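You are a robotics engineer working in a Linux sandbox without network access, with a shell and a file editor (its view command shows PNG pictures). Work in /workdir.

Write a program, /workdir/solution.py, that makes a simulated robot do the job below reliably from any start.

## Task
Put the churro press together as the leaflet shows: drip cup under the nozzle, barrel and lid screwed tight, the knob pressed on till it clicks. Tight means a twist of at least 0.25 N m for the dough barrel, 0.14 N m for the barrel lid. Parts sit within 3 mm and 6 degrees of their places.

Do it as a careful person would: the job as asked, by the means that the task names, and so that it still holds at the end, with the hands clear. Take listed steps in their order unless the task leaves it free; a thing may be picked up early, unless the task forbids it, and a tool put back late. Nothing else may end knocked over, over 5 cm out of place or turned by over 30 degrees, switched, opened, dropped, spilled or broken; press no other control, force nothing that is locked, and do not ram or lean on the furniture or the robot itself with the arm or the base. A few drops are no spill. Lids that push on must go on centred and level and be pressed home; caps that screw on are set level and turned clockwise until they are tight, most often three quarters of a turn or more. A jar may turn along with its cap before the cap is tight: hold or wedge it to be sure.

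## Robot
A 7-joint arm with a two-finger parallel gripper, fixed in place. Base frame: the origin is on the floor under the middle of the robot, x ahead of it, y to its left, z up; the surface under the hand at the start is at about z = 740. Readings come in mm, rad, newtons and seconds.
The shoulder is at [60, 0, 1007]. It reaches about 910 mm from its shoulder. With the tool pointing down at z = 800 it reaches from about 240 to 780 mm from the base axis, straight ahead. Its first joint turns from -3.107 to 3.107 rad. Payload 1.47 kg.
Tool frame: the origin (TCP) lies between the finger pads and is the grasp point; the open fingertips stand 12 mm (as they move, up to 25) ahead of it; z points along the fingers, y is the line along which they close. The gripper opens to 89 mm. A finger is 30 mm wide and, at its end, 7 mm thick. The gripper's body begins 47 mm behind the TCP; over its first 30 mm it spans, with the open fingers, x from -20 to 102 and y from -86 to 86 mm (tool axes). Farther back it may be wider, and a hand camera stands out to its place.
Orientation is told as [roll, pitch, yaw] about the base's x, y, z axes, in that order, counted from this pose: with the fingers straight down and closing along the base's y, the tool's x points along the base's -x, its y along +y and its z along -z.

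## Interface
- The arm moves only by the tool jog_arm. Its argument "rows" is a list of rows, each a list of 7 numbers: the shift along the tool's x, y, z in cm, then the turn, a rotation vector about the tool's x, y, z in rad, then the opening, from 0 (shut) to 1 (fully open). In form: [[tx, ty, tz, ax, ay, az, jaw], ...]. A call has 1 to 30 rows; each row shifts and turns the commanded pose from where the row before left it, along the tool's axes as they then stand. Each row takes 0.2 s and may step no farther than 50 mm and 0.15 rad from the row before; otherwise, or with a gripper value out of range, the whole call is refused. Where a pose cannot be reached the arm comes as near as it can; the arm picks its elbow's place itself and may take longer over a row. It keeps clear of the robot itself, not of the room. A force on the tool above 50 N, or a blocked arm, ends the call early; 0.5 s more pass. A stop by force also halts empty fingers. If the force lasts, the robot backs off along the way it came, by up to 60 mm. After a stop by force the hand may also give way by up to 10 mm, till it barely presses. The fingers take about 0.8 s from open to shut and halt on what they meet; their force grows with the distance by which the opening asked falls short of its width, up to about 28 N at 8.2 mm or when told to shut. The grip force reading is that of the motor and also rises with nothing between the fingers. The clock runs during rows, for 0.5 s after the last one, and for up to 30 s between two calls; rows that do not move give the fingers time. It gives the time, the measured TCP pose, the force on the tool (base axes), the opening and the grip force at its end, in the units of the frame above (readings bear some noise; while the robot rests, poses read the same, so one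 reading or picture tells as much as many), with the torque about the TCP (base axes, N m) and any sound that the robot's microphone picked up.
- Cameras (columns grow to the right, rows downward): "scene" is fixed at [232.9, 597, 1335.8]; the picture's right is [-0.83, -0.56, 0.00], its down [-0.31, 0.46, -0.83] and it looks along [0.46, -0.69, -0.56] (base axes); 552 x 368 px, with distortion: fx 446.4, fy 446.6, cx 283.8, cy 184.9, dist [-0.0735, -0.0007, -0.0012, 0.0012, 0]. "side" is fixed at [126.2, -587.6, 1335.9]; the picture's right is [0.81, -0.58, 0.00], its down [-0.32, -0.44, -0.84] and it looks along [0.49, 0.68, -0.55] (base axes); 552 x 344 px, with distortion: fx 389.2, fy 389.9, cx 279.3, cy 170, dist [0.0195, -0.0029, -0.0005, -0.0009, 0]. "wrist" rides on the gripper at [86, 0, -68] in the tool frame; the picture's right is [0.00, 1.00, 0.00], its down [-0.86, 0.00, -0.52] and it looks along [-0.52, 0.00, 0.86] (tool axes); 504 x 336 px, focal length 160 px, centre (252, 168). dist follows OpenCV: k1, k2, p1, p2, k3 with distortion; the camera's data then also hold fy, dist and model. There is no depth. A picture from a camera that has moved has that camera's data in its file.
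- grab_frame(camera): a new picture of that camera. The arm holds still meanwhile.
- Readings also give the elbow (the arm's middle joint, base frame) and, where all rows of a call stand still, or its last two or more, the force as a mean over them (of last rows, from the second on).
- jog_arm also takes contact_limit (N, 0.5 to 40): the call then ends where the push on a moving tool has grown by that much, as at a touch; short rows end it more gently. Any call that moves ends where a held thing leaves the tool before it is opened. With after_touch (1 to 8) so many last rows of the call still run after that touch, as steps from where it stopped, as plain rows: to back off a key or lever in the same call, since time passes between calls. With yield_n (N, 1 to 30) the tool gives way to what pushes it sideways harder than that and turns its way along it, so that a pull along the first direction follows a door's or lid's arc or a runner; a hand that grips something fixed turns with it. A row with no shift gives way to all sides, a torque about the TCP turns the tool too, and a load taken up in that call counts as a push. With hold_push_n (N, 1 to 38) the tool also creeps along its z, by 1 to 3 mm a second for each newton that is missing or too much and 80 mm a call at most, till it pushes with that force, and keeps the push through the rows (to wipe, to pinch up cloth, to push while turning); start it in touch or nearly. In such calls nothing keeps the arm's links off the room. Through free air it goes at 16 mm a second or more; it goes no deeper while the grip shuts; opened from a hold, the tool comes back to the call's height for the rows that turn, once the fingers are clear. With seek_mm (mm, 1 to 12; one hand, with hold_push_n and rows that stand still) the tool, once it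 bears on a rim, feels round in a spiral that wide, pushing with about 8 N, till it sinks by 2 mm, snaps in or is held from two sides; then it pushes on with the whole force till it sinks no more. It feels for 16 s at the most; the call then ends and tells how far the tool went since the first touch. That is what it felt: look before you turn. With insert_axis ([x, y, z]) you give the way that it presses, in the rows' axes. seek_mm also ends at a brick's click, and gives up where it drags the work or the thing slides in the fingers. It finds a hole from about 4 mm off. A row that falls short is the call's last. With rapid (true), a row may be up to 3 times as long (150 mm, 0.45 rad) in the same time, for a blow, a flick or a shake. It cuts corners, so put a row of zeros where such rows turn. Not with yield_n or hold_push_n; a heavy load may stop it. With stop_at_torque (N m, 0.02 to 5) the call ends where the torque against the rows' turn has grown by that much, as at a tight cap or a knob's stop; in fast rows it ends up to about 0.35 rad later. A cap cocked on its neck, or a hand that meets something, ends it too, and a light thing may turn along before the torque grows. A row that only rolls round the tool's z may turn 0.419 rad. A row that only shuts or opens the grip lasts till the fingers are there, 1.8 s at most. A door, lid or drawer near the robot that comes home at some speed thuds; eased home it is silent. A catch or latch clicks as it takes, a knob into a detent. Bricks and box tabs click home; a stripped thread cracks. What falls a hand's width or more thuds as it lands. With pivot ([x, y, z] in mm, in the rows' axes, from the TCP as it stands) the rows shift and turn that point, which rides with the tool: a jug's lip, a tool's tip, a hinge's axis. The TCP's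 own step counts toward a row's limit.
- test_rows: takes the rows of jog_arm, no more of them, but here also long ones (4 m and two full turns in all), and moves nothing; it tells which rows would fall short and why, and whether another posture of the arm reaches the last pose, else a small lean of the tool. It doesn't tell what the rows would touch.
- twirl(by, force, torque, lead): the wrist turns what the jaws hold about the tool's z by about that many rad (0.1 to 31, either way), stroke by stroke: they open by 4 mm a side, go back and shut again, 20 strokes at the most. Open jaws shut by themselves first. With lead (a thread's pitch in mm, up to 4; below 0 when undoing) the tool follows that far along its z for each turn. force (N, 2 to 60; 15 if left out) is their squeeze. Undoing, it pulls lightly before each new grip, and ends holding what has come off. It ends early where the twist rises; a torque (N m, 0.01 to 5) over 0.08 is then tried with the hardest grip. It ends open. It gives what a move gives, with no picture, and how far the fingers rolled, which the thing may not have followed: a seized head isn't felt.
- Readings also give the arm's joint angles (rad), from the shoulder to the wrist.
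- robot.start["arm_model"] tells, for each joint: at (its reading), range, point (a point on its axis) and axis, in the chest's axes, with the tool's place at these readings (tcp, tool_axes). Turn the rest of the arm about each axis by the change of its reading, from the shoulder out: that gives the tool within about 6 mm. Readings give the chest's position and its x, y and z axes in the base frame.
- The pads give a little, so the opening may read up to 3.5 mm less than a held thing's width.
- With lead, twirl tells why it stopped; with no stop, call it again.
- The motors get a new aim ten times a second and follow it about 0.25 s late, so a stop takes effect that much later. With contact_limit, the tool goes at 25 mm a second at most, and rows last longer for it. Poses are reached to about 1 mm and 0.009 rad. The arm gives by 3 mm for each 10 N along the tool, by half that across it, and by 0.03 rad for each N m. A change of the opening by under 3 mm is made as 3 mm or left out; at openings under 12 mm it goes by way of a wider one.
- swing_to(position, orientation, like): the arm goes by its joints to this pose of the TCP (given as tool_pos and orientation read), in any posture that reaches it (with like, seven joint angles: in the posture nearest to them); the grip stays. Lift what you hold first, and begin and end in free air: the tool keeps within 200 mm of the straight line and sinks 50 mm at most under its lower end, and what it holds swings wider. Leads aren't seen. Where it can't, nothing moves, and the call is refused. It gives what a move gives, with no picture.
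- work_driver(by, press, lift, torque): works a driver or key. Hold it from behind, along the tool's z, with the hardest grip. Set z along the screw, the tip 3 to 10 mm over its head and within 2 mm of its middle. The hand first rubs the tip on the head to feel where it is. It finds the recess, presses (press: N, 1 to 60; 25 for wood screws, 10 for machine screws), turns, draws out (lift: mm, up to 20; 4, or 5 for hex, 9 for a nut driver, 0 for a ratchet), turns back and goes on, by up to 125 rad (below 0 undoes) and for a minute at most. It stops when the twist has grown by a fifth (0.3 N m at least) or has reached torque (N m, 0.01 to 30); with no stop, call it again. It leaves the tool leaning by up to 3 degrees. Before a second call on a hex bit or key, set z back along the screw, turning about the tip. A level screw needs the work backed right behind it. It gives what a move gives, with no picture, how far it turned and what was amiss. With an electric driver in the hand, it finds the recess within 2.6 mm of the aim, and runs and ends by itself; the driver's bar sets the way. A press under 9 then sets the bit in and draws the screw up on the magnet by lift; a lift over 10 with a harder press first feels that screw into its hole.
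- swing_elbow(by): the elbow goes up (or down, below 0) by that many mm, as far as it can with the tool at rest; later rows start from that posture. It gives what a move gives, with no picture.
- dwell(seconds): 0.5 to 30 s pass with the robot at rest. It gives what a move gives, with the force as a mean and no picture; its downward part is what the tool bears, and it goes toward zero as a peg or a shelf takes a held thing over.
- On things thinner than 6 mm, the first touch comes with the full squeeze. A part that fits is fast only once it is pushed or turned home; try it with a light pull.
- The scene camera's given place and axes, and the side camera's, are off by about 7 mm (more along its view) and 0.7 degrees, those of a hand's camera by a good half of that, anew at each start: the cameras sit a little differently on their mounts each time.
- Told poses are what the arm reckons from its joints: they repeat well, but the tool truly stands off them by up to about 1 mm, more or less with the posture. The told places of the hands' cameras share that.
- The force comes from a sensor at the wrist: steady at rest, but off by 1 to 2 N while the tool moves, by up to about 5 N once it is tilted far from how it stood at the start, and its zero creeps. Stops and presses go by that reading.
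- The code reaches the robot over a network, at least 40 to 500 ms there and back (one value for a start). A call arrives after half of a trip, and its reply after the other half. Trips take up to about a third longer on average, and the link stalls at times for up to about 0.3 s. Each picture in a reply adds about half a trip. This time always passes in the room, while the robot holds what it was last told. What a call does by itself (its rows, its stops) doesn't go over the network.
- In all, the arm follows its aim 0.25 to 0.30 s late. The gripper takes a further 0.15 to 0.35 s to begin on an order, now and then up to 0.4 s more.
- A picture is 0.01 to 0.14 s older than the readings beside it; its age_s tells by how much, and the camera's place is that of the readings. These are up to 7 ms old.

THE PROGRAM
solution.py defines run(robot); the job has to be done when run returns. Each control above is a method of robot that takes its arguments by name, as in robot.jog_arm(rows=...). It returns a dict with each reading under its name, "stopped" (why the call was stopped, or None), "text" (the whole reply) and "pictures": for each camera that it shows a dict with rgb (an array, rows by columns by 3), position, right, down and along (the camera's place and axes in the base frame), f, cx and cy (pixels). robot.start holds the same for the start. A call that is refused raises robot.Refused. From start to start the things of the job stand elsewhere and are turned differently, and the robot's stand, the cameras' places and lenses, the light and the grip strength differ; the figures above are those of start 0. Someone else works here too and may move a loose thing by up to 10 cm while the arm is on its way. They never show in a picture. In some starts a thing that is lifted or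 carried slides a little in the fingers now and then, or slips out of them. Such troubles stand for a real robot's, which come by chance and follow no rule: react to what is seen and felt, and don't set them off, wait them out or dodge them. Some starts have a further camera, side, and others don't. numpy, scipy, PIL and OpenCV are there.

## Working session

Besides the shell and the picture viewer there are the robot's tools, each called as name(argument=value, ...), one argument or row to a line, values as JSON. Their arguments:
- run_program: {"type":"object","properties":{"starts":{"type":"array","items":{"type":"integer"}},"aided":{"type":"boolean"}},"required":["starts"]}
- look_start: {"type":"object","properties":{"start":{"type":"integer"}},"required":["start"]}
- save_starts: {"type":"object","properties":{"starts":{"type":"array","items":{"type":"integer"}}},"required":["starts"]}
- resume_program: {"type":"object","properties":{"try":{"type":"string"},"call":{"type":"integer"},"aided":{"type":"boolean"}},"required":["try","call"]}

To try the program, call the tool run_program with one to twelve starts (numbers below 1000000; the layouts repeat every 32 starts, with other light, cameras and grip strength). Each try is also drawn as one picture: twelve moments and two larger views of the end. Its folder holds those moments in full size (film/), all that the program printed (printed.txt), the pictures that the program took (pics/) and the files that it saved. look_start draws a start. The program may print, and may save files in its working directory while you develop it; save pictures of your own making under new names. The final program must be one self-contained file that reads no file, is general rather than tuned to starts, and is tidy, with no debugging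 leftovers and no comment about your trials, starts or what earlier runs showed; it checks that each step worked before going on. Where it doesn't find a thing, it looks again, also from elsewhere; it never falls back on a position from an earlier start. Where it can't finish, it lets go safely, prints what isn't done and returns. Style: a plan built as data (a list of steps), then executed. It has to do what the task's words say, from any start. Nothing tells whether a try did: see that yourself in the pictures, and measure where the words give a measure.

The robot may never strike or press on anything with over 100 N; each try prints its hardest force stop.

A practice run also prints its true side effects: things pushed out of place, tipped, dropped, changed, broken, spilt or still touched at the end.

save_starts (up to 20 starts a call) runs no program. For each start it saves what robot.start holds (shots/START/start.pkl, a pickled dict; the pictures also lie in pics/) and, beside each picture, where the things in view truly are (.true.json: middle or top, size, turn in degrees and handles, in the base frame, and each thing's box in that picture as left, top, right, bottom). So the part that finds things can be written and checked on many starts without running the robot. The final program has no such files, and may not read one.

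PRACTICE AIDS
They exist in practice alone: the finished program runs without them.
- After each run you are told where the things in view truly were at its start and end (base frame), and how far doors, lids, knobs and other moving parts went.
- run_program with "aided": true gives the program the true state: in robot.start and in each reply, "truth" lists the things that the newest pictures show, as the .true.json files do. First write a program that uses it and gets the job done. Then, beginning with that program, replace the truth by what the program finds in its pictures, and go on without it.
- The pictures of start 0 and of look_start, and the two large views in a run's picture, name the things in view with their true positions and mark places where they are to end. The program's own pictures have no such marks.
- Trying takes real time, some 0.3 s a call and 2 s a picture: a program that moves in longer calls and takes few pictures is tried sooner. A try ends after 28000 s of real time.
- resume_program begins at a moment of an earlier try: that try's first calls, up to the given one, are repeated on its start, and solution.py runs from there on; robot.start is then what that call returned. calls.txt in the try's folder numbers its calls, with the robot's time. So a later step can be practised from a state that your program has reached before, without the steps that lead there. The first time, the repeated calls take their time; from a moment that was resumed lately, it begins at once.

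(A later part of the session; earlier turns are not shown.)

```bash
cd /workdir && cp dev/final_078.py solution.py && md5sum solution.py && sed -n 1,520p dev/src/5_job.py
```

```text
16cf470f333d0de32b7ba5c24b959ebb  solution.py


# ------------------------------------------------------------------ what is where

@dataclass(frozen=True)
class Part:
    """A part of the press."""
    name: str
    shape: Shape
    width: float            # where it is gripped
    hold: float             # height of the fingertips over its underside
    waist: float            # height over its underside at which it is gripped when it has fallen over
    home: float             # height of its underside over the table, in the finished press
    entry: float            # the same, where it begins to meet what it goes into or over
    guide: str = "stand"    # the thing that it is lined up with
    play: float = 2.0       # how far short of its place it may be let go
    squeeze: float = 0.0    # the opening asked for when gripping
    torque: float = 0.0     # N m, for a part that is screwed on
    fitted: Shape = None    # how it looks in the press, if some of it is hidden there
    tint: float = 0.0       # for a flat part that falls into the collar: the least of its colour that shows there


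WORK_AREA = ((380, -560), (860, 560))
ALOFT = Stance(np.array([470.0, 0.0, 1150.0]), 0.0)
MOUNT_DOUBT = np.diag([2, 2, 2, 1, 1, 0.5])


def top_of(things):
    return max(thing.skin()[:, 2].max() for thing in things)


class Scene:
    """What is known of the things on the table, and how the hand gets about among them to look."""

    def __init__(self, robot, parts):
        self.arm, self.sight = Arm(robot), Sight()
        self.stand = Thing("stand", STAND)
        self.things = {part.name: Thing(part.name, part.shape) for part in parts} | {"stand": self.stand}
        self.trays, self.leaflet = [], None
        self.background = []    # the first views of the table, with the loose things painted out
        self.doubted = set()    # the things that may have fallen and were not yet seen from close by
        self.barred = []        # the places where such a thing seemed to be, but wasn't
        self.measured = False   # whether the stand was measured from close by since it last moved
        self.mounted = []       # the things that were seen in their places on the stand
        self.placed = None      # the thing that was put there last, till it is seen in its place
        self.held = None        # the thing in the fingers...
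        self.grip = None        # ...and its pose in the tool frame
        self.misread = None     # by how much the pictures show it too high

    def known(self):
        return [thing for thing in self.things.values() if thing.pose is not None]

    def obstacles(self):
        return self.known() + self.trays + [self.leaflet] * bool(self.leaflet)

    def press(self):
        """The stand and all that is on it."""
        return [self.stand, *self.mounted] + [self.placed] * bool(self.placed)

    def loose(self):
        return [thing for thing in self.things.values() if thing not in (self.held, *self.press())]

    def floor(self, places):
        """The height of the table at some places, or of the tray's floor or the stand's plate that lies there."""
        heights = np.full(np.shape(places)[:-1], TABLE)
        for base, height in [(tray, TRAY_FLOOR) for tray in self.trays] + [(self.stand, PLATE_TOP)]:
            (low, high), spot = base.shape.solids[0].spans[:, :2], base.pose.local(places)[..., :2]
            heights = np.where(((spot > low) & (spot < high)).all(-1), TABLE + height, heights)
        return heights

    def gap_under(self, thing):
        """How far a thing hovers over all that could bear it; below 0 if it is sunk into something."""
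        skin = thing.skin()
        gaps = [other.distance(skin).min() for other in self.obstacles() if other.name != thing.name]
        sunk = (skin[:, 2] - self.floor(skin)).min()
        return min(*gaps, sunk if sunk > -3 else np.quantile(skin[:, 2] - self.floor(skin), 0.1))

    # ---- keeping clear

    def outline(self, opening):
        """Points all over the hand, in the tool frame."""
        return np.vstack([solid.skin() for solid in (*HAND_BODY, *fingers(opening))])

    def clearance(self, stances, opening, ignore=()):
        """For each stance, how near the arm, the hand and what it holds come to anything else."""
        points = self.outline(opening)
        if self.held:
            points = np.vstack([points, self.grip(self.held.shape.skin())])
        cloud = np.stack([np.vstack([stance.frame(points), stance.arm_line()]) for stance in stances])
        gaps = np.full(cloud.shape[:2], 100.0)
        margin = np.where(np.arange(cloud.shape[1]) < len(points), 0, ARM_RADIUS)
        for thing in self.obstacles():
            if thing is not self.held and thing not in ignore:
                skin, reach = thing.skin(), 40 + margin[:, None]
                near = ((cloud > skin.min(0) - reach) & (cloud < skin.max(0) + reach)).all(-1)
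                gaps[near] = np.minimum(gaps[near], thing.distance(cloud[near]))
        return (gaps - margin).min(1).clip(max=40)

    def first_clear(self, stances, opening):
        """The first of some stances that can be reached and leaves good room."""
        for stance in stances:
            if stance.reachable() and self.clearance([stance], opening)[0] > 12:
                return stance
        raise Setback("there is no room for the hand")

    def roomiest(self, options, opening, ignore=(), facing=0.0, least=1.0):
        """Of lists of stances, a reachable one that leaves most room, leaning little and facing outward if it can."""
        rated = []
        for stances in options:
            if all(stance.reachable() for stance in stances):
                room, first = self.clearance(stances, opening, ignore).min(), stances[0]
                awkward = 3 * abs(first.facing - azimuth(first.p) - facing) + 30 * abs(first.lean)
                rated.append((min(room, 22) - awkward - 50 * (room < least), room, stances))
        _, room, stances = max(rated, key=lambda entry: entry[0], default=(0, 0, None))
        if room < least:
            raise Setback("there is no room for the hand")
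        return stances

    def routes(self, start, goal):
        """Ways from one stance to another, as lists of corners, the simplest first."""
        safe = TABLE
        if not self.held and length((goal.p - start.p)[:2]) > 70:
            # Things may have been moved, so the empty hand keeps above all of them.
            safe = max(TABLE + PLUNGER.height, *(top_of([thing]) for thing in self.known()), TABLE) + 40
        if min(start.p[2], goal.p[2]) > safe - 5:
            yield [goal]
        lowest = max(start.p[2], goal.p[2], safe)
        heights = np.arange(lowest, max(lowest + 1, 1150), 25)
        for out, back, height, inward in product((0, 70), (0, 70), heights, (0, 80)):
            ends = [self.away_from_press(start, out), self.away_from_press(goal, back)]
            over = [end.moved((height - end.p[2]) * UP).drawn_in() for end in ends]
            middle = over[0].toward(over[1], 0.5)
            yield [ends[0], over[0], *[middle.moved(-inward * heading(azimuth(middle.p)))] * bool(inward),
                   over[1], *ends[1:] * bool(back), goal]

    def away_from_press(self, stance, by):
        if self.stand.pose is None:
            return stance
        outward = (stance.p - self.stand.pose.p) * (1, 1, 0)
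        return stance.moved(by * outward / max(length(outward), 1))

    def travel(self, goal, opening=None):
        """Goes to a stance, putting the arm's posture right first if need be."""
        self.straighten_arm()
        self.go(goal, opening)

    def straighten_arm(self):
        """Unwinds the arm, if it is wound up, with the hand high over everything."""
        if not self.arm.wound_up():
            return
        for _ in range(4):
            with suppress(Setback):
                self.go(self.arm.stance.moved((ALOFT.p[2] - self.arm.tool.p[2]) * UP).drawn_in())
            if "left the tool" in (self.arm.stopped or ""):
                raise Setback(f"the arm was stopped: {self.arm.stopped}")
            if self.arm.tool.p[2] > ALOFT.p[2] - 40:
                return self.arm.unwind(ALOFT)

    def go(self, goal, opening=None):
        """Goes to a stance by the lowest way that keeps clear of everything."""
        start = self.arm.stance
        widest = max(self.arm.opening, opening or 0)
        ends = self.clearance([start, goal], widest)
        if ends[1] < 0:
            raise Setback("there is no room for the hand")
        wanted = min(18, *ends) - 2
        room, route = -np.inf, None
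        for corners in self.routes(start, goal):
            path = [stance for a, b in zip([start] + corners, corners) for stance in a.path(b, 14)]
            if min(stance.slack() for stance in path) > min(4, start.slack() - 1):
                gap = self.clearance(path, widest).min()
                if gap > room + 1 or gap >= wanted:
                    room, route = gap, corners
                if gap >= wanted:
                    break
        if room < min(wanted, 4):
            raise Setback("there is no clear way")
        for corner in route:
            if corner is goal and opening:
                self.arm.jaw = opening
            if corner is goal or len(self.arm.stance.path(corner, 3)) > 1:
                self.arm.move(corner, 30.0 if self.held else 45.0)

    def rise(self, by):
        self.arm.move(self.arm.stance.moved(by * UP).drawn_in(), 12.0)

    # ---- looking

    def look(self):
        view = self.arm.look()
        if self.held:
            self.held.pose = view.tool @ self.grip
        return view

    def overview(self, x=570.0):
        """Three pictures that cover the table."""
        views = []
        for y in sorted((-190.0, 0.0, 190.0), reverse=self.arm.tool.p[1] > 0):
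            self.travel(self.first_clear([Stance(np.array([x, y, z]), 0.0, 0.34) for z in (985, 1050)], WIDE), WIDE)
            view = self.look()
            view.earlier = next((first for first in self.background if length(first.told.p - view.told.p) < 6), None)
            views.append(view)
        return views

    def find_trays(self, views):
        self.trays = [Thing("tray", TRAY, pose) for pose in self.sight.guesses(views, TRAY, TABLE, WORK_AREA, 2)]
        self.sight.fit(views, {tray: ON_LEVEL for tray in self.trays}, reaches=WIDE_REACHES)
        self.sight.balance(views, self.trays)

    def find(self, things, views=None):
        """Searches the whole table for things, looking again from elsewhere while any is missing.

        They are expected upright in the given views, and anyhow in new ones. Those that plainly stand
        upright are taken first, so that no other is mistaken for them.
        """
        for x in (570.0, 480.0, 620.0):
            fallen, views = not views, views or self.overview(x)
            self.find_trays(views)
            for thing in things:
                thing.pose = None
            self.doubted |= set(things if fallen else ())
            for terms in ((False, PLAIN), (fallen, LIKELY if fallen else SURE)):
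                things = [thing for thing in things
                          if not self.sight.search(views, thing, self.known(), WORK_AREA, *terms, self.barred)]
            if not things:
                return
            views = None
        self.barred = []

    def examine(self, thing):
        """Looks at a loose thing from three sides to tell how it lies; forgets its place if it isn't there."""
        middle, top, views = thing.middle, top_of([thing]), []
        lowest = 55 + length((thing.skin() - middle)[:, :2]).max()
        for side in (-1.3, 0, 1.3):
            facings = azimuth(middle) + side + np.array([0, -0.6, 0.6])
            stances = [Stance(np.r_[middle[:2], top + lowest + lift] - back * heading(facing), facing).drawn_in()
                       for lift, back, facing in product((0, 60, 140, 220), (25, -25), facings)]
            self.travel(self.first_clear(stances, WIDE), WIDE)
            views.append(self.look())
        self.doubted.discard(thing)
        if not self.sight.study(views, thing, self.known(), self.gap_under):
            thing.pose, self.barred = None, self.barred + [middle]

    def refresh(self, view):
        """Checks on the loose things in a view; searches for those that are no longer where they were."""
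        lost = [thing for thing in self.loose() if thing.pose is not None and self.in_plain_view(view, thing)
                and not self.sight.confirm([view], thing, self.known(), sure=LIKELY)]
        if lost:
            self.find(lost)

    def in_plain_view(self, view, thing):
        points = thing.pose(thing.shape.solids[0].face())
        near = length(thing.pose.p - view.told.p) < 360
        return near and self.sight.visible(view, thing, points, self.known()).mean() > 0.7

    def ground(self, view, thing):
        """One picture tells height poorly, so a thing seen at about the height of its support is set right on it."""
        gap = self.floor(thing.middle) - thing.skin()[:, 2].min()
        gap = min((gap, gap + thing.shape.rest - TRAY_FLOOR), key=abs)
        if abs(gap) < 3:
            thing.pose = Frame(thing.pose.p + gap * UP, thing.pose.R)
            self.sight.fit([view], {thing: ON_LEVEL}, self.known())

    def track_press(self, views, close=False):
        """Checks that the stand is where it was, as one body with its parts; only close views refine its pose."""
        before, solids = self.stand.pose, STAND.solids
        for thing in self.mounted:
            seat = before.inverse() @ thing.pose
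            solids += tuple(Mapped(solid, seat.R, seat.p) for solid in thing.shape.solids)
        body = Thing("press", replace(STAND, solids=solids, shiny=True), before)
        others = [thing for thing in self.known() if thing not in (self.stand, *self.mounted)]
        nearby = before.p[:2] - 130, before.p[:2] + 130
        if not (self.sight.confirm(views, body, others) or self.sight.search(views, body, others, nearby)):
            if self.sight.support(views, body, others) > 0.11 and self.measured:
                return
            self.measured = False
            raise Setback("the stand is not where it was")
        moved = length((body.pose.p - before.p)[:2]) > 9 or abs(wrap(body.pose.yaw - before.yaw)) > 0.07
        if moved or close:
            self.shift_press(Frame.upright((*body.pose.p[:2], TABLE), body.pose.yaw))
        if moved:
            self.measured = False
            raise Setback("the stand has moved")

    def shift_press(self, pose):
        change = pose @ self.stand.pose.inverse()
        for thing in self.press():
            thing.pose = change @ thing.pose


# ------------------------------------------------------------------ picking up and putting down

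LEANS = (0.0, 0.12, 0.24, 0.36, 0.5)
ANY_LEAN = (-0.5, -0.25, 0.0, 0.25, 0.5, 0.7)


class Cramped(Setback):
    """A part lies where the hand can't take it as it should."""


class Handling(Scene):
    """Takes things in the fingers and lets go of them."""

    def grasps(self, part, leans):
        """The ways to take an upright part from above: for each, the stances at the grasp and over it."""
        thing = self.things[part.name]
        facings, hold, corner = azimuth(thing.pose.p) + np.arange(-2.2, 2.21, 0.2), part.hold, 0.0
        if part.shape.period:
            facings = thing.pose.yaw + PI * np.arange(-2, 3)
        elif part.shape is RING and 4 < thing.pose.p[2] - self.floor(thing.pose.p) < 12:
            # It lies on two blocks that run across its tray; the fingertips pass outside them.
            tray = min(self.trays, key=lambda tray: length(tray.pose.p - thing.pose.p))
            facings = tray.pose.yaw + PI / 2 + PI * np.arange(-2, 2)
        elif part.shape is RING:
            # Lying flat, it would roll under fingers that lean much; it is taken toward their lower corners.
            leans, hold, corner = (0.0, 0.12, -0.12), 0.0, 5.0
        for facing, lean in product(facings, leans):
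            tips = thing.pose.p + (hold + (15 - corner) * np.sin(abs(lean))) * UP
            pads = (-corner * np.sign(lean), 0, fingertip(part.squeeze or part.width))
            grasp = Stance.putting(pads, tips, facing, lean)
            yield [grasp, grasp.moved((part.shape.height - part.hold + 14) * UP)]

    def best_grasp(self, part, grasps):
        """The roomiest of some ways to take a part, and its opening, which is narrow if room is scarce."""
        for spare, least in ((22 if part.width < 50 else 14, 4), (9, 2)):
            with suppress(Setback):
                opening = part.width + spare
                return *self.roomiest(grasps(), opening, [self.things[part.name]], least=least), opening
        raise Cramped(f"there is no room to take the {part.name}")

    def take(self, part, grasps):
        """Goes to a part and grips it by the best of the ways that grasps() gives, unless it isn't seen there."""
        thing = self.things[part.name]
        for _ in range(3):
            grasp, hover, opening = self.best_grasp(part, grasps)
            if self.arm.tool.p[2] > 900 or length(self.arm.tool.p - hover.p) > 60:
                above = replace(hover, lean=min(abs(hover.lean), 0.3))
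                self.travel(self.first_clear([above.moved(max(0, height - hover.p[2]) * UP).drawn_in()
                                              for height in (945, 1050, 1120)], opening), opening)
                self.refresh(self.look())
                if thing.pose is None or thing in self.doubted:
                    return
                grasp, hover, opening = self.best_grasp(part, grasps)
            self.travel(hover, opening)
            before, view = thing.pose, self.look()
            if not self.sight.confirm([view], thing, self.known()):
                self.rise(70)
            elif length(thing.pose.p - before.p) < 6:
                self.ground(view, thing)
                change = thing.pose @ before.inverse()
                return self.clasp(part, Stance(change(grasp.p), grasp.facing + change.yaw, grasp.lean))
        self.doubted.add(thing)

    def clasp(self, part, grasp):
        """Goes down round a part, grips it and lifts it a little."""
        thing = self.things[part.name]
        self.arm.settle(grasp.moved((self.arm.tool.p[2] - grasp.p[2]) * UP))
        if self.arm.feel((grasp.p[2] - self.arm.tool.p[2]) * UP, 4.0, 5.0) and self.arm.tool.p[2] > grasp.p[2] + 3:
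            raise Setback(f"the fingers met something over the {part.name}")
        self.arm.settle(grasp)
        self.arm.grip(part.squeeze)
        if not part.squeeze and not self.spans(part):
            raise Setback(f"the fingers did not close on the {part.name}")
        if thing.fallen:
            self.doubted.add(thing)
        elif not part.shape.period:
            thing.pose = Frame.upright(thing.pose.p, grasp.facing)
        self.held, grip = thing, self.arm.tool.inverse() @ thing.pose
        self.grip = Frame(grip.p - grip(part.waist * UP) * (0, 1, 0), grip.R)
        self.misread = None
        self.rise(25)
        if not self.still_held(part):
            raise Setback(f"the {part.name} did not come up with the hand")
        if length(self.grip.p - grip.p) > 8 and thing not in self.doubted:
            self.arm.feel(-25 * UP, 2.0, 3.0)
            self.let_go(20)
            raise Setback(f"the {part.name} slid in the fingers")

    def pick(self, part, leans=LEANS):
        """Takes a part upright in the fingers, wherever it is and however it lies."""
        thing = self.things[part.name]
        for _ in range(12):
            if thing.pose is None:
                self.find([thing])
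            if thing.pose is None:
                raise Setback(f"the {part.name} is not found")
            if thing in self.doubted:
                self.examine(thing)
            elif thing.fallen:
                self.turn_up(part)
            else:
                thing.pose = Frame.upright(thing.middle - part.shape.height / 2 * UP, thing.pose.yaw)
                try:
                    self.take(part, lambda: self.grasps(part, leans))
                except Cramped:
                    self.bring_out(part)
                if self.held:
                    return
        raise Setback(f"the {part.name} can't be taken upright")

    def bring_out(self, part):
        """Moves a part from a cramped place to a free spot, taking it at any lean, by its very top or near an end."""
        shifts = [0 * UP, max(0, part.shape.height - 8 - part.hold) * UP]
        if part.shape.period:
            shifts += [way * self.things[part.name].pose.R[:, 0] for way in (-42, 42)]
        self.take(part, lambda: [[stance.moved(shift) for stance in stances]
                                 for stances, shift in product(self.grasps(part, ANY_LEAN), shifts)])
        if self.held:
            self.put_down(self.arm.stance.lean)

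    def spans(self, part):
        """Whether the shut fingers stand as far apart as the part is wide."""
        return -5 < self.arm.opening - part.width < 3

    def still_held(self, part):
        """Whether the fingers have the part: by their opening, or by a picture and their force if they squash it."""
        seen = self.measure_grip(self.look())
        return seen or self.arm.pinch > 0.7 if part.squeeze else self.spans(part)

    def measure_grip(self, view):
        """Finds how the held thing lies between the pads, where it may have slid or swung; False if it isn't seen."""
        x, y, z = view.tool.R.T
        pads = view.tool((0, 0, fingertip(self.arm.opening) - 5))
        nothing = np.zeros(3)
        swing = np.r_[np.cross(y, self.held.pose.p - pads) / 100, y]
        steady = np.array([np.r_[3 * np.cross(UP, y), nothing], np.r_[0.3 * y, nothing], np.zeros(6),
                           np.r_[nothing, 0.1 * x], 3 * swing, np.r_[nothing, 0.3 * z]])
        sliding = steady + np.diag([0, 0, 2, 0, 0, 0])
        seen = replace(self.held)
        if seen.shape.faint:
            sliding[0] = 0
        if seen.shape is RING:
            narrowing = np.diag([1, (self.arm.opening - 1.5) / (2 * RING.solids[0].radius), 1])
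            seen.shape = replace(RING, solids=(Mapped(RING.solids[0], narrowing),))
        if self.held in self.doubted:
            # A fallen part is held crosswise, which may hide what shows its colour.
            seen.shape = replace(seen.shape, shiny=True)
        others = [thing for thing in self.known() if thing is not self.held]
        slides = (0, 3, 6, 10, 14, 19, 25, 31) if seen.shape.height > 50 else (0, 3, 6, 10, 14)
        shifts = [-slid * UP for slid in slides] + [ahead * np.cross(UP, y) for ahead in (-5, 5)]
        if not self.sight.confirm([view], seen, others, sliding, shifts):
            return False
        # One picture tells a change of height better than the height itself, which is known from the pick.
        higher = seen.pose.p[2] - self.held.pose.p[2]
        if self.misread is None:
            self.misread = higher if higher > -1.8 and not seen.shape.faint else 0.0
        slid = self.misread - higher if self.misread - higher > (2.0 if seen.shape.faint else 1.1) else 0.0
        seen.pose = Frame(seen.pose.p - (higher + slid) * UP, seen.pose.R)
        self.sight.fit([view], {seen: steady}, others)
        self.held.pose, self.grip = seen.pose, view.tool.inverse() @ seen.pose
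        return True

    def carrying(self, place, facing):
        """The stance that holds the thing upright with its underside at a place."""
        axis = self.grip.R[:, 2]
        return Stance.putting(self.grip.p, place, facing, np.arctan2(axis[0], -axis[2]))

    def underside(self):
        """Height over the table of the held thing."""
        return self.arm.tool(self.grip.p)[2] - TABLE

    def let_go(self, by=12.0):
        self.held.pose, self.held = self.arm.tool @ self.grip, None
        self.arm.grip(self.arm.opening + by)

    def put_down(self, lean):
        """Sets the held thing on a free spot of the table, with the hand at a lean."""
        skin = self.grip(self.held.shape.skin())
        others = [thing for thing in self.obstacles() if thing is not self.held]
        spots = [np.array([x, y, TABLE]) for x in (470.0, 430.0) for y in np.arange(-300, 301, 100)]
        spots = sorted((spot for spot in spots if min(thing.distance(spot) for thing in others) > 55),
                       key=lambda spot: length(spot - self.arm.tool.p))
        options = []
        for spot, side in product(spots[:4], (0, -1.2, 1.2, -2, 2)):
            stance = Stance.putting(skin.mean(0), spot, azimuth(spot) + side, lean)
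            stance = stance.moved((TABLE + 4 - stance.frame(skin)[:, 2].min()) * UP)
            options.append([stance, stance.moved(60 * UP)])
        low, high = self.roomiest(options, self.arm.opening + 16)
        self.rise(length(skin).max() - 20)
        self.travel(high.moved(max(0, self.arm.tool.p[2] - high.p[2]) * UP))
        self.arm.move(high, 20.0)
        self.measure_grip(self.look())
        bottom = self.held.skin()[:, 2].min()
        if not self.arm.feel((TABLE + 6 - bottom) * UP, 5.0, 8.0):
            self.arm.feel(-10 * UP, 1.2, 3.0)
        thing = self.held
        self.doubted.add(thing)
        self.let_go(16)
        self.rise(top_of([thing]) - self.arm.tool.p[2] + 60)

    def righting(self, part):
        """The level axes about which the fallen part can be turned toward upright, and by how much at one go."""
        pose = self.things[part.name].pose
        hinge = np.cross(pose.R[:, 2], UP)
        if length(hinge) < 0.2 and pose.tilt > PI / 2:
            return [heading(azimuth(pose.p) + angle) for angle in np.arange(0, PI, 0.4)], PI / 2
        if part.shape.period and abs(hinge @ pose.R[:, 0]) > 0.7 * length(hinge):
            # The fingers don't open as wide as the handle is long, so from its side it goes by way of its end.
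            return [pose.R[:, 2]], PI / 2
        return [hinge], pose.tilt if pose.tilt < 2 else pose.tilt - PI / 2

    def tipping_grasps(self, part, share):
        """The ways to take a fallen part such that the hand stays off the table, also after a share of its turn."""
        thing, hand = self.things[part.name], self.outline(part.width + 22)
        hinges, angle = self.righting(part)
        waists = [thing.pose((part.waist + way) * UP) for way in (0, -25, 25, 50)[:4 - share]
                  if not way or 25 < part.waist + way < part.shape.height - 25]
        skin = thing.skin()
        for depth, waist in product((12, 8, 4, 1, -4), waists):
            options = []
            for hinge, turns, lean in product(hinges, range(-2, 3), np.arange(-1.2, 1.21, 0.08)):
                facing = np.arctan2(hinge[1], hinge[0]) + PI / 2 + PI * turns
                grasp = Stance.putting((0, 0, fingertip(part.width) - depth), waist, facing, lean)
                after = replace(grasp, lean=lean + share * angle * (-1) ** turns)
                bottom = after.frame(grasp.frame.local(skin))[:, 2].min()
                lowest = min(grasp.frame(hand)[:, 2].min() - self.floor(waist), after.frame(hand)[:, 2].min() - bottom,
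                             after.frame(WRIST)[2] - WRIST_ROOM - bottom)
                stances = [grasp, grasp.moved((skin[:, 2].max() - waist[2] + depth + 22) * UP)]
                if (lowest > 1 and abs(after.lean) < 1.4 and all(stance.reachable() for stance in stances)
                        and thing.distance(grasp.frame(hand)).min() > 4
```

```bash
cd /workdir && sed -n 520,1025p dev/src/5_job.py
```

```text
                        and thing.distance(grasp.frame(hand)).min() > 4
                        and self.clearance(stances, part.width + 22, [thing]).min() > 4):
                    options.append(stances)
            if options:
                return options
        return []

    def turn_up(self, part):
        """Sets a fallen part on a free spot, turned toward upright by up to a quarter turn if there is room to."""
        share = 1 if self.tipping_grasps(part, 1) else 0
        self.take(part, lambda: self.tipping_grasps(part, share))
        if self.held:
            hinges, angle = self.righting(part)
            lean = self.arm.stance.lean
            sense = np.sign(hinges[0] @ self.arm.tool.R[:, 1] if len(hinges) == 1 else 0.3 - lean)
            self.put_down(lean + share * sense * angle)


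# ------------------------------------------------------------------ the steps of the work

COLLAR_TOP = TABLE + STAND.height
THREAD_PITCH, THREAD_DEPTH = 3.0, 6.0
STRAIGHT = 0.04     # the most that a part may be tilted on its way in
# The hand has to lean to get under the collar: the side of the camera, and the leans along the cup's way.
CUP_STYLES = ((1, (0.3, 0.3, 0.3, 0.3)), (-1, (0.0, 0.15, -0.05, -0.27)), (-1, (0.0, 0.15, -0.05, -0.22)))


class Job(Handling):
    """The skills that the plan calls on. Each can be begun again after a setback."""

    def survey(self):
        """Finds everything, and on the way the true place of the camera on the hand."""
        self.arm.unwind(Stance(np.array([520.0, 0.0, 1020.0]), 0.0))
        views = self.overview()
        self.sight.find_mount(views)
        foot = self.sight.guesses(views, LEAFLET_FOOT, TABLE, ((650, -300), (950, 300)), 1)[0]
        self.leaflet = Thing("leaflet", LEAFLET, foot @ Frame(np.zeros(3), turn((0, LEAFLET_LEAN, 0))))
        self.find([self.stand, *sorted(self.loose(), key=lambda thing: -thing.shape.solids[0].skin().max())], views)
        if self.stand.pose is None:
            raise Setback("the stand is not found")
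        self.sight.fit(views, {thing: RESTING for thing in self.known()}, mount=MOUNT_DOUBT)
        self.find_trays(views)
        for view in views:
            self.sight.blot(view, [thing for thing in self.known() if thing is not self.stand])
        self.background = views

    def measure_stand(self):
        """Measures the stand from three sides, which also places the camera more exactly."""
        if self.measured:
            return
        top, views = np.r_[self.stand.pose.p[:2], top_of(self.press())], []
        for facing in azimuth(top) + np.array([-1.5, 0, 1.5]):
            over = Stance(top + 25 * heading(facing), facing)
            options = [[over.moved(lift * UP).drawn_in()] for lift in (52, 75, 100, 180)]
            self.travel(self.roomiest(options, self.arm.opening)[0])
            views.append(self.look())
            self.track_press(views[-1:], close=True)
        self.track_press(views, close=True)
        if len(self.press()) == 1:
            self.sight.fit(views, {self.stand: ON_LEVEL}, self.known(), mount=MOUNT_DOUBT)
        self.measured = True

    # ---- lining up and checking

    def seat(self, part, height=None):
        """The place on the press's axis, as the part's guide shows it, at a height over the table."""
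        return np.r_[self.things[part.guide].pose.p[:2], TABLE + (part.home if height is None else height)]

    def look_at_work(self):
        """Takes a picture and checks on the press in it, and on the thing in the fingers."""
        view = self.look()
        if not self.measure_grip(view):
            raise Setback(f"the {self.held.name} is not in the fingers as it should be")
        self.track_press([view])

    def present(self, part):
        """Fetches a part and lines it up just over its entry."""
        if self.held is None:
            tips = self.seat(part, part.entry + part.hold + 12)
            self.pick(part, [lean for lean in LEANS if Stance.putting(
                (0, 0, fingertip(part.width)), tips + 15 * lean * UP, azimuth(tips), lean).reachable()])
        facings = azimuth(self.stand.pose.p) + np.arange(-2, 2.1, 0.5)
        if part.shape.period:
            facings = self.stand.pose.yaw + PI / 2 + PI * np.arange(-2, 2)
        hover = self.roomiest([[self.carrying(self.seat(part, part.entry + 7), facing)] for facing in facings],
                              self.arm.opening, self.press())[0]
        aside = 18 * UP - 22 * heading(hover.facing) + 30 * heading(hover.facing + PI / 2) * bool(part.shape.period)
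        self.travel(hover.moved(aside).drawn_in())
        self.look_at_work()
        if part.shape.faint:
            self.gauge(part, hover.facing)
        self.arm.move(self.carrying(self.seat(part, part.entry + 7), hover.facing), 10.0)
        self.line_up(part, part.entry + 3)

    def gauge(self, part, facing):
        """Feels how far down the held part reaches, by touching the end of the rod beside its hole."""
        self.arm.move(self.carrying(self.seat(part, part.entry + 10) + 7 * heading(facing + PI / 2), facing), 8.0)
        if self.arm.feel(-16 * UP, 1.2, 2.5):
            pose = self.arm.tool @ self.grip
            line = pose(part.shape.height / 2 * UP) - (self.arm.tool @ self.arm.rigs[-1] @ self.sight.mount).p
            felt = pose.p + line / line[2] * (part.entry - self.underside())
            self.grip = self.arm.tool.inverse() @ Frame(felt, pose.R)
        self.rise(7)

    def line_up(self, part, height):
        """Puts the held part upright on the press's axis, at a height."""
        self.measure_grip(self.look())
        facing = self.arm.stance.facing
        if part.shape.period:
            facing += wrap(self.stand.pose.yaw + PI / 2 - self.held.pose.yaw, PI)
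        self.arm.settle(self.carrying(self.seat(part, height), facing), self.grip.p, 0.6)

    def lower(self, part, height):
        """Lowers the held part till it rests on something; True if it stands straight at about the given height."""
        for level, pace in ((part.entry - 6, 1.2), (height + 5, 4.0), (height - 3, 1.2)):
            level = max(level, height - 3)
            if self.underside() > level + 0.5 and self.arm.feel((level - self.underside()) * UP, pace):
                break
        if part.torque and self.underside() < height + 2.5:
            self.arm.press(6)
        if part.torque or self.underside() > height + part.play:
            self.measure_grip(self.look())
        return self.underside() < height + part.play and self.held.pose.tilt < STRAIGHT * part.play / 2

    def insert(self, part, height):
        """Lowers the held part to a height, feeling for the way in where it catches."""
        for spiral in (3, 5, 7, 7):
            if self.lower(part, height):
                return
            if self.held.pose.tilt < STRAIGHT:
                self.arm.press(8, seek_mm=spiral)
                if self.lower(part, height):
                    return
            self.rise(7)
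            self.line_up(part, self.underside())
        raise Setback(f"the {part.name} does not go in")

    def release(self, part, by):
        """Leaves the held part on the press."""
        self.placed = self.held
        self.let_go(by)
        self.placed.shape = part.fitted or part.shape

    def rise_clear(self):
        """Goes up till the fingertips are over the press."""
        self.rise(max(5, top_of(self.press()) + 8 - self.arm.tool((0, 0, fingertip(self.arm.opening)))[2]))

    def overlook(self, part, side):
        """A view of a part's place in the press: from above, or for the cup from in front or behind."""
        top = np.r_[self.stand.pose.p[:2], top_of(self.press()) + 42]
        spots, facings = ((-35, 0), (-35, 30)), azimuth(top) + side + np.arange(-1, 1.1, 0.5)
        if part.shape is CUP:
            spots = (78 - 20 * abs(side), -45 + 25 * abs(side)), (40, 0)
            facings = self.stand.pose.yaw + PI * np.arange(-2, 3)
        options = [[Stance(top + lift * UP + ahead * heading(facing), facing).drawn_in()]
                   for facing, (ahead, lift) in product(facings, spots)]
        self.travel(self.roomiest(options, WIDE, facing=side)[0], WIDE)
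        view = self.look()
        self.track_press([view], close=part.shape is not CUP and not side)
        return view

    def inspect(self, part):
        """Looks for a part on the press, from further sides unless it is seen in its place; True if it is there."""
        thing, views = self.things[part.name], []
        yaw = thing.pose.yaw if thing.pose and not part.shape.period else self.stand.pose.yaw + PI / 2
        freedom, shifts = np.diag([2, 2, 3, 3, 3, 3]), [up * UP for up in np.arange(0, part.entry - part.home + 6, 6)]
        if part.shape is CUP:
            freedom, shifts = ON_LEVEL, [way * self.stand.pose.R[:, 0] for way in range(0, 70, 8)]
        thing.shape, self.placed = part.fitted or part.shape, thing
        for side, sure in ((0, SURE), (1.2, SURE), (-1.2, LIKELY)):
            thing.pose = Frame.upright(self.seat(part), yaw)
            views.append(self.overlook(part, side))
            thing.pose = Frame.upright(self.seat(part), yaw)
            seen = self.sight.confirm(views, thing, self.known(), freedom, shifts if side else shifts[:1],
                                      PLAIN if part.tint else sure)
            if part.tint and side < 0 and not (seen and self.sits(part, part.home)):
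                seen = self.in_collar(part, views)
            if seen and self.sits(part, part.home):
                top = thing.pose(part.shape.height * UP)
                thing.pose = Frame.upright(np.r_[top[:2], TABLE + part.home], thing.pose.yaw)
                self.sight.fit(views, {thing: ON_LEVEL}, self.known())
                return True
        if not seen:
            thing.shape, thing.pose, self.placed = part.shape, None, None
        return False

    def in_collar(self, part, views):
        """Works out whether a flat part lies in the collar, aslant in its mouth or on its rim; False if in none."""
        thing, mouth = self.things[part.name], self.seat(part, part.entry)
        area, face = (mouth[:2] - 36, mouth[:2] + 36), Frame.upright(-part.shape.height * UP)
        poses = [thing.pose, *self.sight.guesses(views, part.shape, mouth[2], area, 1, [self.stand])]
        poses += [Frame(mouth + 3 * heading(angle) - 3 * UP, turn(tilt * heading(angle - PI / 2))) @ face
                  for angle, tilt in product(np.arange(8) * PI / 4, (0.35, 0.7, 1.05))]
        thing.shape = part.shape
        self.sight.choose(views, thing, self.known(), poses, ANYHOW, (7, *WIDE_REACHES), 0.0)
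        return self.sight.tint(views, thing, self.known()) > part.tint

    def sits(self, part, height):
        """Whether the part was last seen straight on the press's axis, at a height."""
        pose = self.things[part.name].pose
        miss = pose.p - self.seat(part, height)
        askew = abs(wrap(pose.yaw - self.stand.pose.yaw - PI / 2, PI)) if part.shape.period else 0
        return length(miss[:2]) < 4 and -4.5 < miss[2] < 2.8 and max(pose.tilt, askew) < 0.08

    def check(self, part):
        if not self.inspect(part):
            raise Setback(f"the {part.name} is not in its place")
        self.mounted, self.placed = self.mounted + [self.placed], None

    def take_off(self, part):
        """Treats a part that sits amiss on the press as a loose one, to be picked up again."""
        self.things[part.name].shape, self.placed = part.shape, None

    def recover(self, part):
        """After a setback: gets the hand clear and finds out where the stand and the part are now."""
        thing = self.things[part.name] if part else None
        dropped = self.held and not self.still_held(part)
        if dropped:
            self.held = None
        if not self.held:
            self.arm.grip(self.arm.opening + 14)
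        self.straighten_arm()
        self.rise(30)
        if self.stand.pose is None:
            return
        near = dropped and length((thing.pose.p - self.stand.pose.p)[:2]) < 130
        if dropped:
            thing.pose = None
        self.doubted |= {other for other in self.loose() if other.fallen}
        self.measure_stand()
        if near or self.placed:
            self.inspect(part)
        if self.held and not (self.measure_grip(self.look()) and self.carrying(self.seat(part), 0.0).lean ** 2 < 0.4):
            self.put_down(self.arm.stance.lean)

    # ---- the cup

    def cup_way(self, part, side, leans):
        """Stances to set the cup down on the plate, then to push it in; side 1 has the camera toward the collar."""
        stand = self.stand.pose
        facing = azimuth(stand.p) + wrap(stand.yaw + PI * (side > 0) - azimuth(stand.p))
        tips = stand((60, 0, part.home + part.hold + 15 * leans[0]))
        way = [Stance.putting((0, 0, fingertip(part.width)), tips, facing, leans[0])]
        for away, lean in zip((95, 58, 25.5), leans[1:]):
            way.append(Stance.putting((15 * side, 0, fingertip(20)), stand((away, 0, part.home + 12)), facing, lean))
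        return way

    def cup_style(self, part):
        """The one of CUP_STYLES that leaves the hand most room; None if none will do."""
        cup, rated = self.things[part.name], []
        for style in CUP_STYLES:
            way = self.cup_way(part, *style)
            if all(stance.reachable() for stance in way):
                tight = min(*self.clearance(way[:1], part.width + 12, [cup]), *self.clearance(way[1:], 20, [cup]))
                room = self.clearance(way, part.width + 12, [self.stand, cup]).min()
                if tight > 2.5 and room > 7:
                    rated.append((tight + min(room, 20), style))
        return max(rated, default=(0, None))[1]

    def workable(self, part):
        """Whether the arm gets at the top of the press and at the cup's way in."""
        top = self.stand.pose.p + 295 * UP
        return Stance(top, azimuth(top)).reachable() and self.cup_style(part) is not None

    def shortest_slide(self, part):
        """The least shift of the stand, clear of other things, after which it is workable."""
        stand, origin = self.stand, self.stand.pose
        obstacles = [thing for thing in self.obstacles() if thing is not stand]
        skin = origin(STAND.skin())
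        gap = min(8, *(thing.distance(skin).min() for thing in obstacles)) - 1
        try:
            for way, angle in product(np.arange(15, 200, 5), sorted(np.arange(-7, 9) * PI / 8, key=abs)):
                shift = -way * heading(azimuth(origin.p) + angle)
                swept = skin + np.linspace(0, 1, 6)[:, None, None] * shift
                stand.pose = Frame(origin.p + shift * (1 - 6 / way), origin.R)
                if min(thing.distance(swept).min() for thing in obstacles) >= gap and self.workable(part):
                    return shift
            raise Setback("there is no place for the stand within reach")
        finally:
            stand.pose = origin

    def make_room(self, part):
        """Slides the stand by its collar, as little as will do, if the arm can't do the work where it stands."""
        if self.workable(part):
            return
        if self.held:
            self.put_down(self.arm.stance.lean)
        shift, origin = self.shortest_slide(part), self.stand.pose
        grasps = [Stance(origin(88 * UP), origin.yaw + PI / 2 + PI * turns) for turns in range(-2, 2)]
        grasp, hover = self.roomiest([[grasp, grasp.moved(35 * UP)] for grasp in grasps], WIDE, [self.stand])
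        self.travel(hover, WIDE)
        self.track_press([self.look()])
        self.measured = False
        if self.arm.feel(grasp.p - self.arm.tool.p, 4.0, 5.0):
            raise Setback("the fingers met something over the collar")
        self.arm.grip(0)
        if abs(self.arm.opening - 2 * STAND.solids[1].radius) > 3:
            raise Setback("the fingers did not close on the collar")
        self.arm.move(self.arm.stance.moved(shift + 1.5 * UP), 3.0)
        self.arm.grip(WIDE)
        self.shift_press(Frame(origin.p + shift, origin.R))
        self.rise(45)
        self.measure_stand()
        if not self.workable(part):
            raise Setback("the stand is still out of reach")

    def set_on_plate(self, part, way):
        """Fetches the cup and sets it down in front of the rails."""
        self.take_off(part)
        if not self.held:
            self.pick(part, [way[0].lean])
        for height in (STAND.height + 10, part.home + 22):
            self.travel(self.carrying(self.stand.pose((74, 0, height)), way[0].facing))
            self.look_at_work()
        self.arm.move(self.carrying(self.stand.pose((60, 0, part.home + 5)), way[0].facing), 8.0)
        self.arm.feel(-5.5 * UP, 1.2)
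        self.release(part, 12)
        self.arm.move(way[1], 8.0)

    def push_cup(self, way, beyond):
        """Pushes the cup along the rails with the fingertips, so far beyond the end of its way."""
        front, tips = self.stand.pose.R[:, 0], (0, 0, fingertip(20))
        self.arm.grip(20)
        self.travel(way[1])
        try:
            self.arm.move(way[2], 5.0)
            self.arm.move(way[2].toward(way[3], 0.7), 4.0)
            self.arm.settle(way[3].moved(6 * front), tips)
            self.arm.feel(way[3].frame(tips) - beyond * front - self.arm.tool(tips), 1.0, 3.0)
        finally:
            self.arm.move(way[2], 10.0)

    def slide_in(self, part):
        """Slides the cup under the collar; it can't be pulled back from there, so it is eased up to its place."""
        self.make_room(part)
        cup, way, beyond = self.things[part.name], self.cup_way(part, *self.cup_style(part)), 0.8
        if not (self.placed and abs(self.stand.pose.local(cup.pose.p)[1]) < 6):
            self.set_on_plate(part, way)
        for _ in range(3):
            self.push_cup(way, beyond)
            self.inspect(part)
            short = self.stand.pose.local(cup.pose.p)[0] if self.placed else 0
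            if short < 1.6:
                break
            beyond += min(short - 0.7, 2.5)
        self.check(part)

    # ---- the parts on the press's axis

    def drop_in(self, part):
        """Lets a flat part go in the mouth of the collar, with the fingertips just over the rim."""
        if not self.placed:
            self.present(part)
            tips = self.arm.tool((0, 0, fingertip(self.arm.opening)))[2] - 15 * abs(self.arm.stance.lean)
            self.arm.feel((COLLAR_TOP + 1.5 - tips) * UP, 1.2)
            self.release(part, part.width + 9 - self.arm.opening)
            self.rise(20)
        elif not self.sits(part, part.home):
            self.coax(part)
        self.check(part)

    def coax(self, part):
        """Presses on the high edge of a flat part that is wedged in the collar, or nudges it off the rim, then taps."""
        axis, skin = self.seat(part, 0), self.placed.skin()
        peak = (skin[skin[:, 2].argmax()] - axis) * (1, 1, 0)
        wedged = self.placed.pose.tilt > 0.3 and length(peak) < 24
        off = peak if wedged else (self.placed.pose.p - axis) * (1, 1, 0)
        outward = off / max(length(off), 1)
        facing = azimuth(axis) + wrap(np.arctan2(off[1], off[0]) + PI / 2 - azimuth(axis), PI)
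        over = Stance.putting((0, 0, fingertip(18)), axis + (STAND.height + 30) * UP, facing)
        if wedged:
            self.arm.grip(0)
            self.tap(over.moved(22 * outward), 35, 20.0)
        self.arm.grip(18)
        if length(off) > 3 and not wedged:
            self.travel(over.moved(off + 50 * outward))
            self.arm.feel(-29 * UP, 2.0)
            self.arm.feel(-off - 9 * outward, 1.5)
            self.rise(29)
        for quarter in (0, -np.sign(facing - azimuth(axis)) * PI / 2):
            self.tap(replace(over, facing=facing + quarter), STAND.height + 30 - part.home - part.shape.height, 3.0)

    def tap(self, stance, depth, force):
        """Goes down from a stance by some depth, or till it pushes with a force, and comes back."""
        self.travel(stance)
        self.arm.feel(-depth * UP, 1.8, force)
        self.arm.move(stance, 10.0)

    def lower_in(self, part):
        """Lowers a part all the way to its place and lets go."""
        if not (self.placed and self.sits(part, part.home)):
            self.take_off(part)
            self.present(part)
            self.insert(part, part.home)
            self.release(part, 18)
            self.rise_clear()
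        self.check(part)

    def screw_on(self, part):
        """Sets a part level on its thread and turns it till it is tight."""
        if not (self.placed and any(self.sits(part, part.home + up) for up in np.linspace(0, THREAD_DEPTH, 3))):
            self.take_off(part)
            self.present(part)
            self.insert(part, part.home + THREAD_DEPTH)
            self.release(part, 12)
            tips = self.seat(part, self.placed.pose.p[2] - TABLE + max(part.hold, 8))
            level = Stance.putting((0, 0, fingertip(part.width)), tips, self.arm.stance.facing)
        else:
            tips = self.seat(part, self.placed.pose.p[2] - TABLE + max(part.hold, 8))
            level = Stance.putting((0, 0, fingertip(part.width)), tips, azimuth(tips))
            self.travel(level.moved(55 * UP).drawn_in(), part.width + 14)
        self.arm.move(level, 5.0)
        self.arm.settle(level)
        tight = self.arm.tighten(part.torque, THREAD_PITCH)
        self.rise_clear()
        if not tight:
            raise Setback(f"the {part.name} did not come tight")
        self.check(part)

    def snap_on(self, part):
        """Sets the knob on the rod and presses it with the shut fingers till it clicks."""
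        if not (self.placed and self.sits(part, part.home + 1)):
            self.take_off(part)
            self.present(part)
            self.arm.clicked = False
            self.insert(part, part.home + 2)
            self.release(part, 16)
            self.rise_clear()
        if not self.arm.clicked:
            top = self.seat(part, part.home + 2 + part.shape.height)
            stance = Stance.putting((0, 0, fingertip(0)), top + 6 * UP, azimuth(top))
            self.arm.grip(0)
            self.travel(stance)
            self.arm.settle(stance)
            if self.arm.feel(-13 * UP, 1.2) and self.arm.tool.p[2] < stance.p[2] - 2.5:
                self.arm.press_till_click(48)
            self.arm.move(stance.moved(6 * UP), 6.0)
        if not self.arm.clicked:
            raise Setback(f"the {part.name} did not click")
        self.check(part)

    def withdraw(self):
        """Puts down what the hand still holds and takes it well away from the press."""
        if self.held:
            self.put_down(self.arm.stance.lean)
        self.travel(Stance(np.array([480.0, 0.0, 1060.0]), 0.0), WIDE)


# ------------------------------------------------------------------ the plan

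@dataclass(frozen=True)
class Step:
    what: str
    skill: object
    part: Part = None


TRIES = 6
PLAN = [
    Step("find the parts", Job.survey),
    Step("measure the stand", Job.measure_stand),
    Step("slide the drip cup under the collar", Job.slide_in,
         Part("drip cup", CUP, width=56, hold=2.5, waist=11, home=14, entry=14, fitted=SHADED_CUP)),
    Step("put the star nozzle into the collar", Job.drop_in,
         Part("star nozzle", NOZZLE, width=49, hold=8, waist=15, home=60, entry=94, tint=0.06)),
    Step("lay the sealing ring on the nozzle", Job.drop_in,
         Part("sealing ring", RING, width=49, hold=-0.7, waist=3, home=78, entry=94, squeeze=37.5, tint=0.3,
              fitted=SUNK_RING)),
    Step("screw the dough barrel tight", Job.screw_on,
         Part("dough barrel", BARREL, width=49, hold=78, waist=55, home=84, entry=94, torque=0.35)),
    Step("put the plunger into the barrel", Job.lower_in,
         Part("plunger", PLUNGER, width=10, hold=118, waist=62, home=84, entry=194, guide="dough barrel", play=9,
              fitted=ROD)),
    Step("screw the barrel lid tight", Job.screw_on,
         Part("barrel lid", LID, width=58, hold=2.5, waist=9.5, home=183.5, entry=250, guide="dough barrel",
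              torque=0.2)),
    Step("put the cross handle on the rod", Job.lower_in,
         Part("cross handle", HANDLE, width=22, hold=2.5, waist=9, home=224, entry=250, guide="barrel lid", play=8)),
    Step("press the top knob on till it clicks", Job.snap_on,
         Part("top knob", KNOB, width=26, hold=3, waist=15, home=242, entry=250, guide="cross handle")),
]


def carry_out(job, step, troubles):
    """Does a step, sorting things out and beginning it again after a setback; True once it has worked."""
    for attempt in range(TRIES):
        try:
            if attempt:
                job.recover(step.part)
            step.skill(job, *[step.part] * bool(step.part))
            return True
        except troubles as trouble:
            print(f"While trying to {step.what}: {trouble}")
    return False


def run(robot):
    job, troubles = Job(robot, [step.part for step in PLAN if step.part]), (Setback, robot.Refused)
    for number, step in enumerate(PLAN):
        if not carry_out(job, step, troubles):
            print("Not done: " + "; ".join(left.what for left in PLAN[number:]))
            break
    try:
        job.withdraw()
    except troubles as trouble:
        print(f"While taking the hand away: {trouble}")
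```

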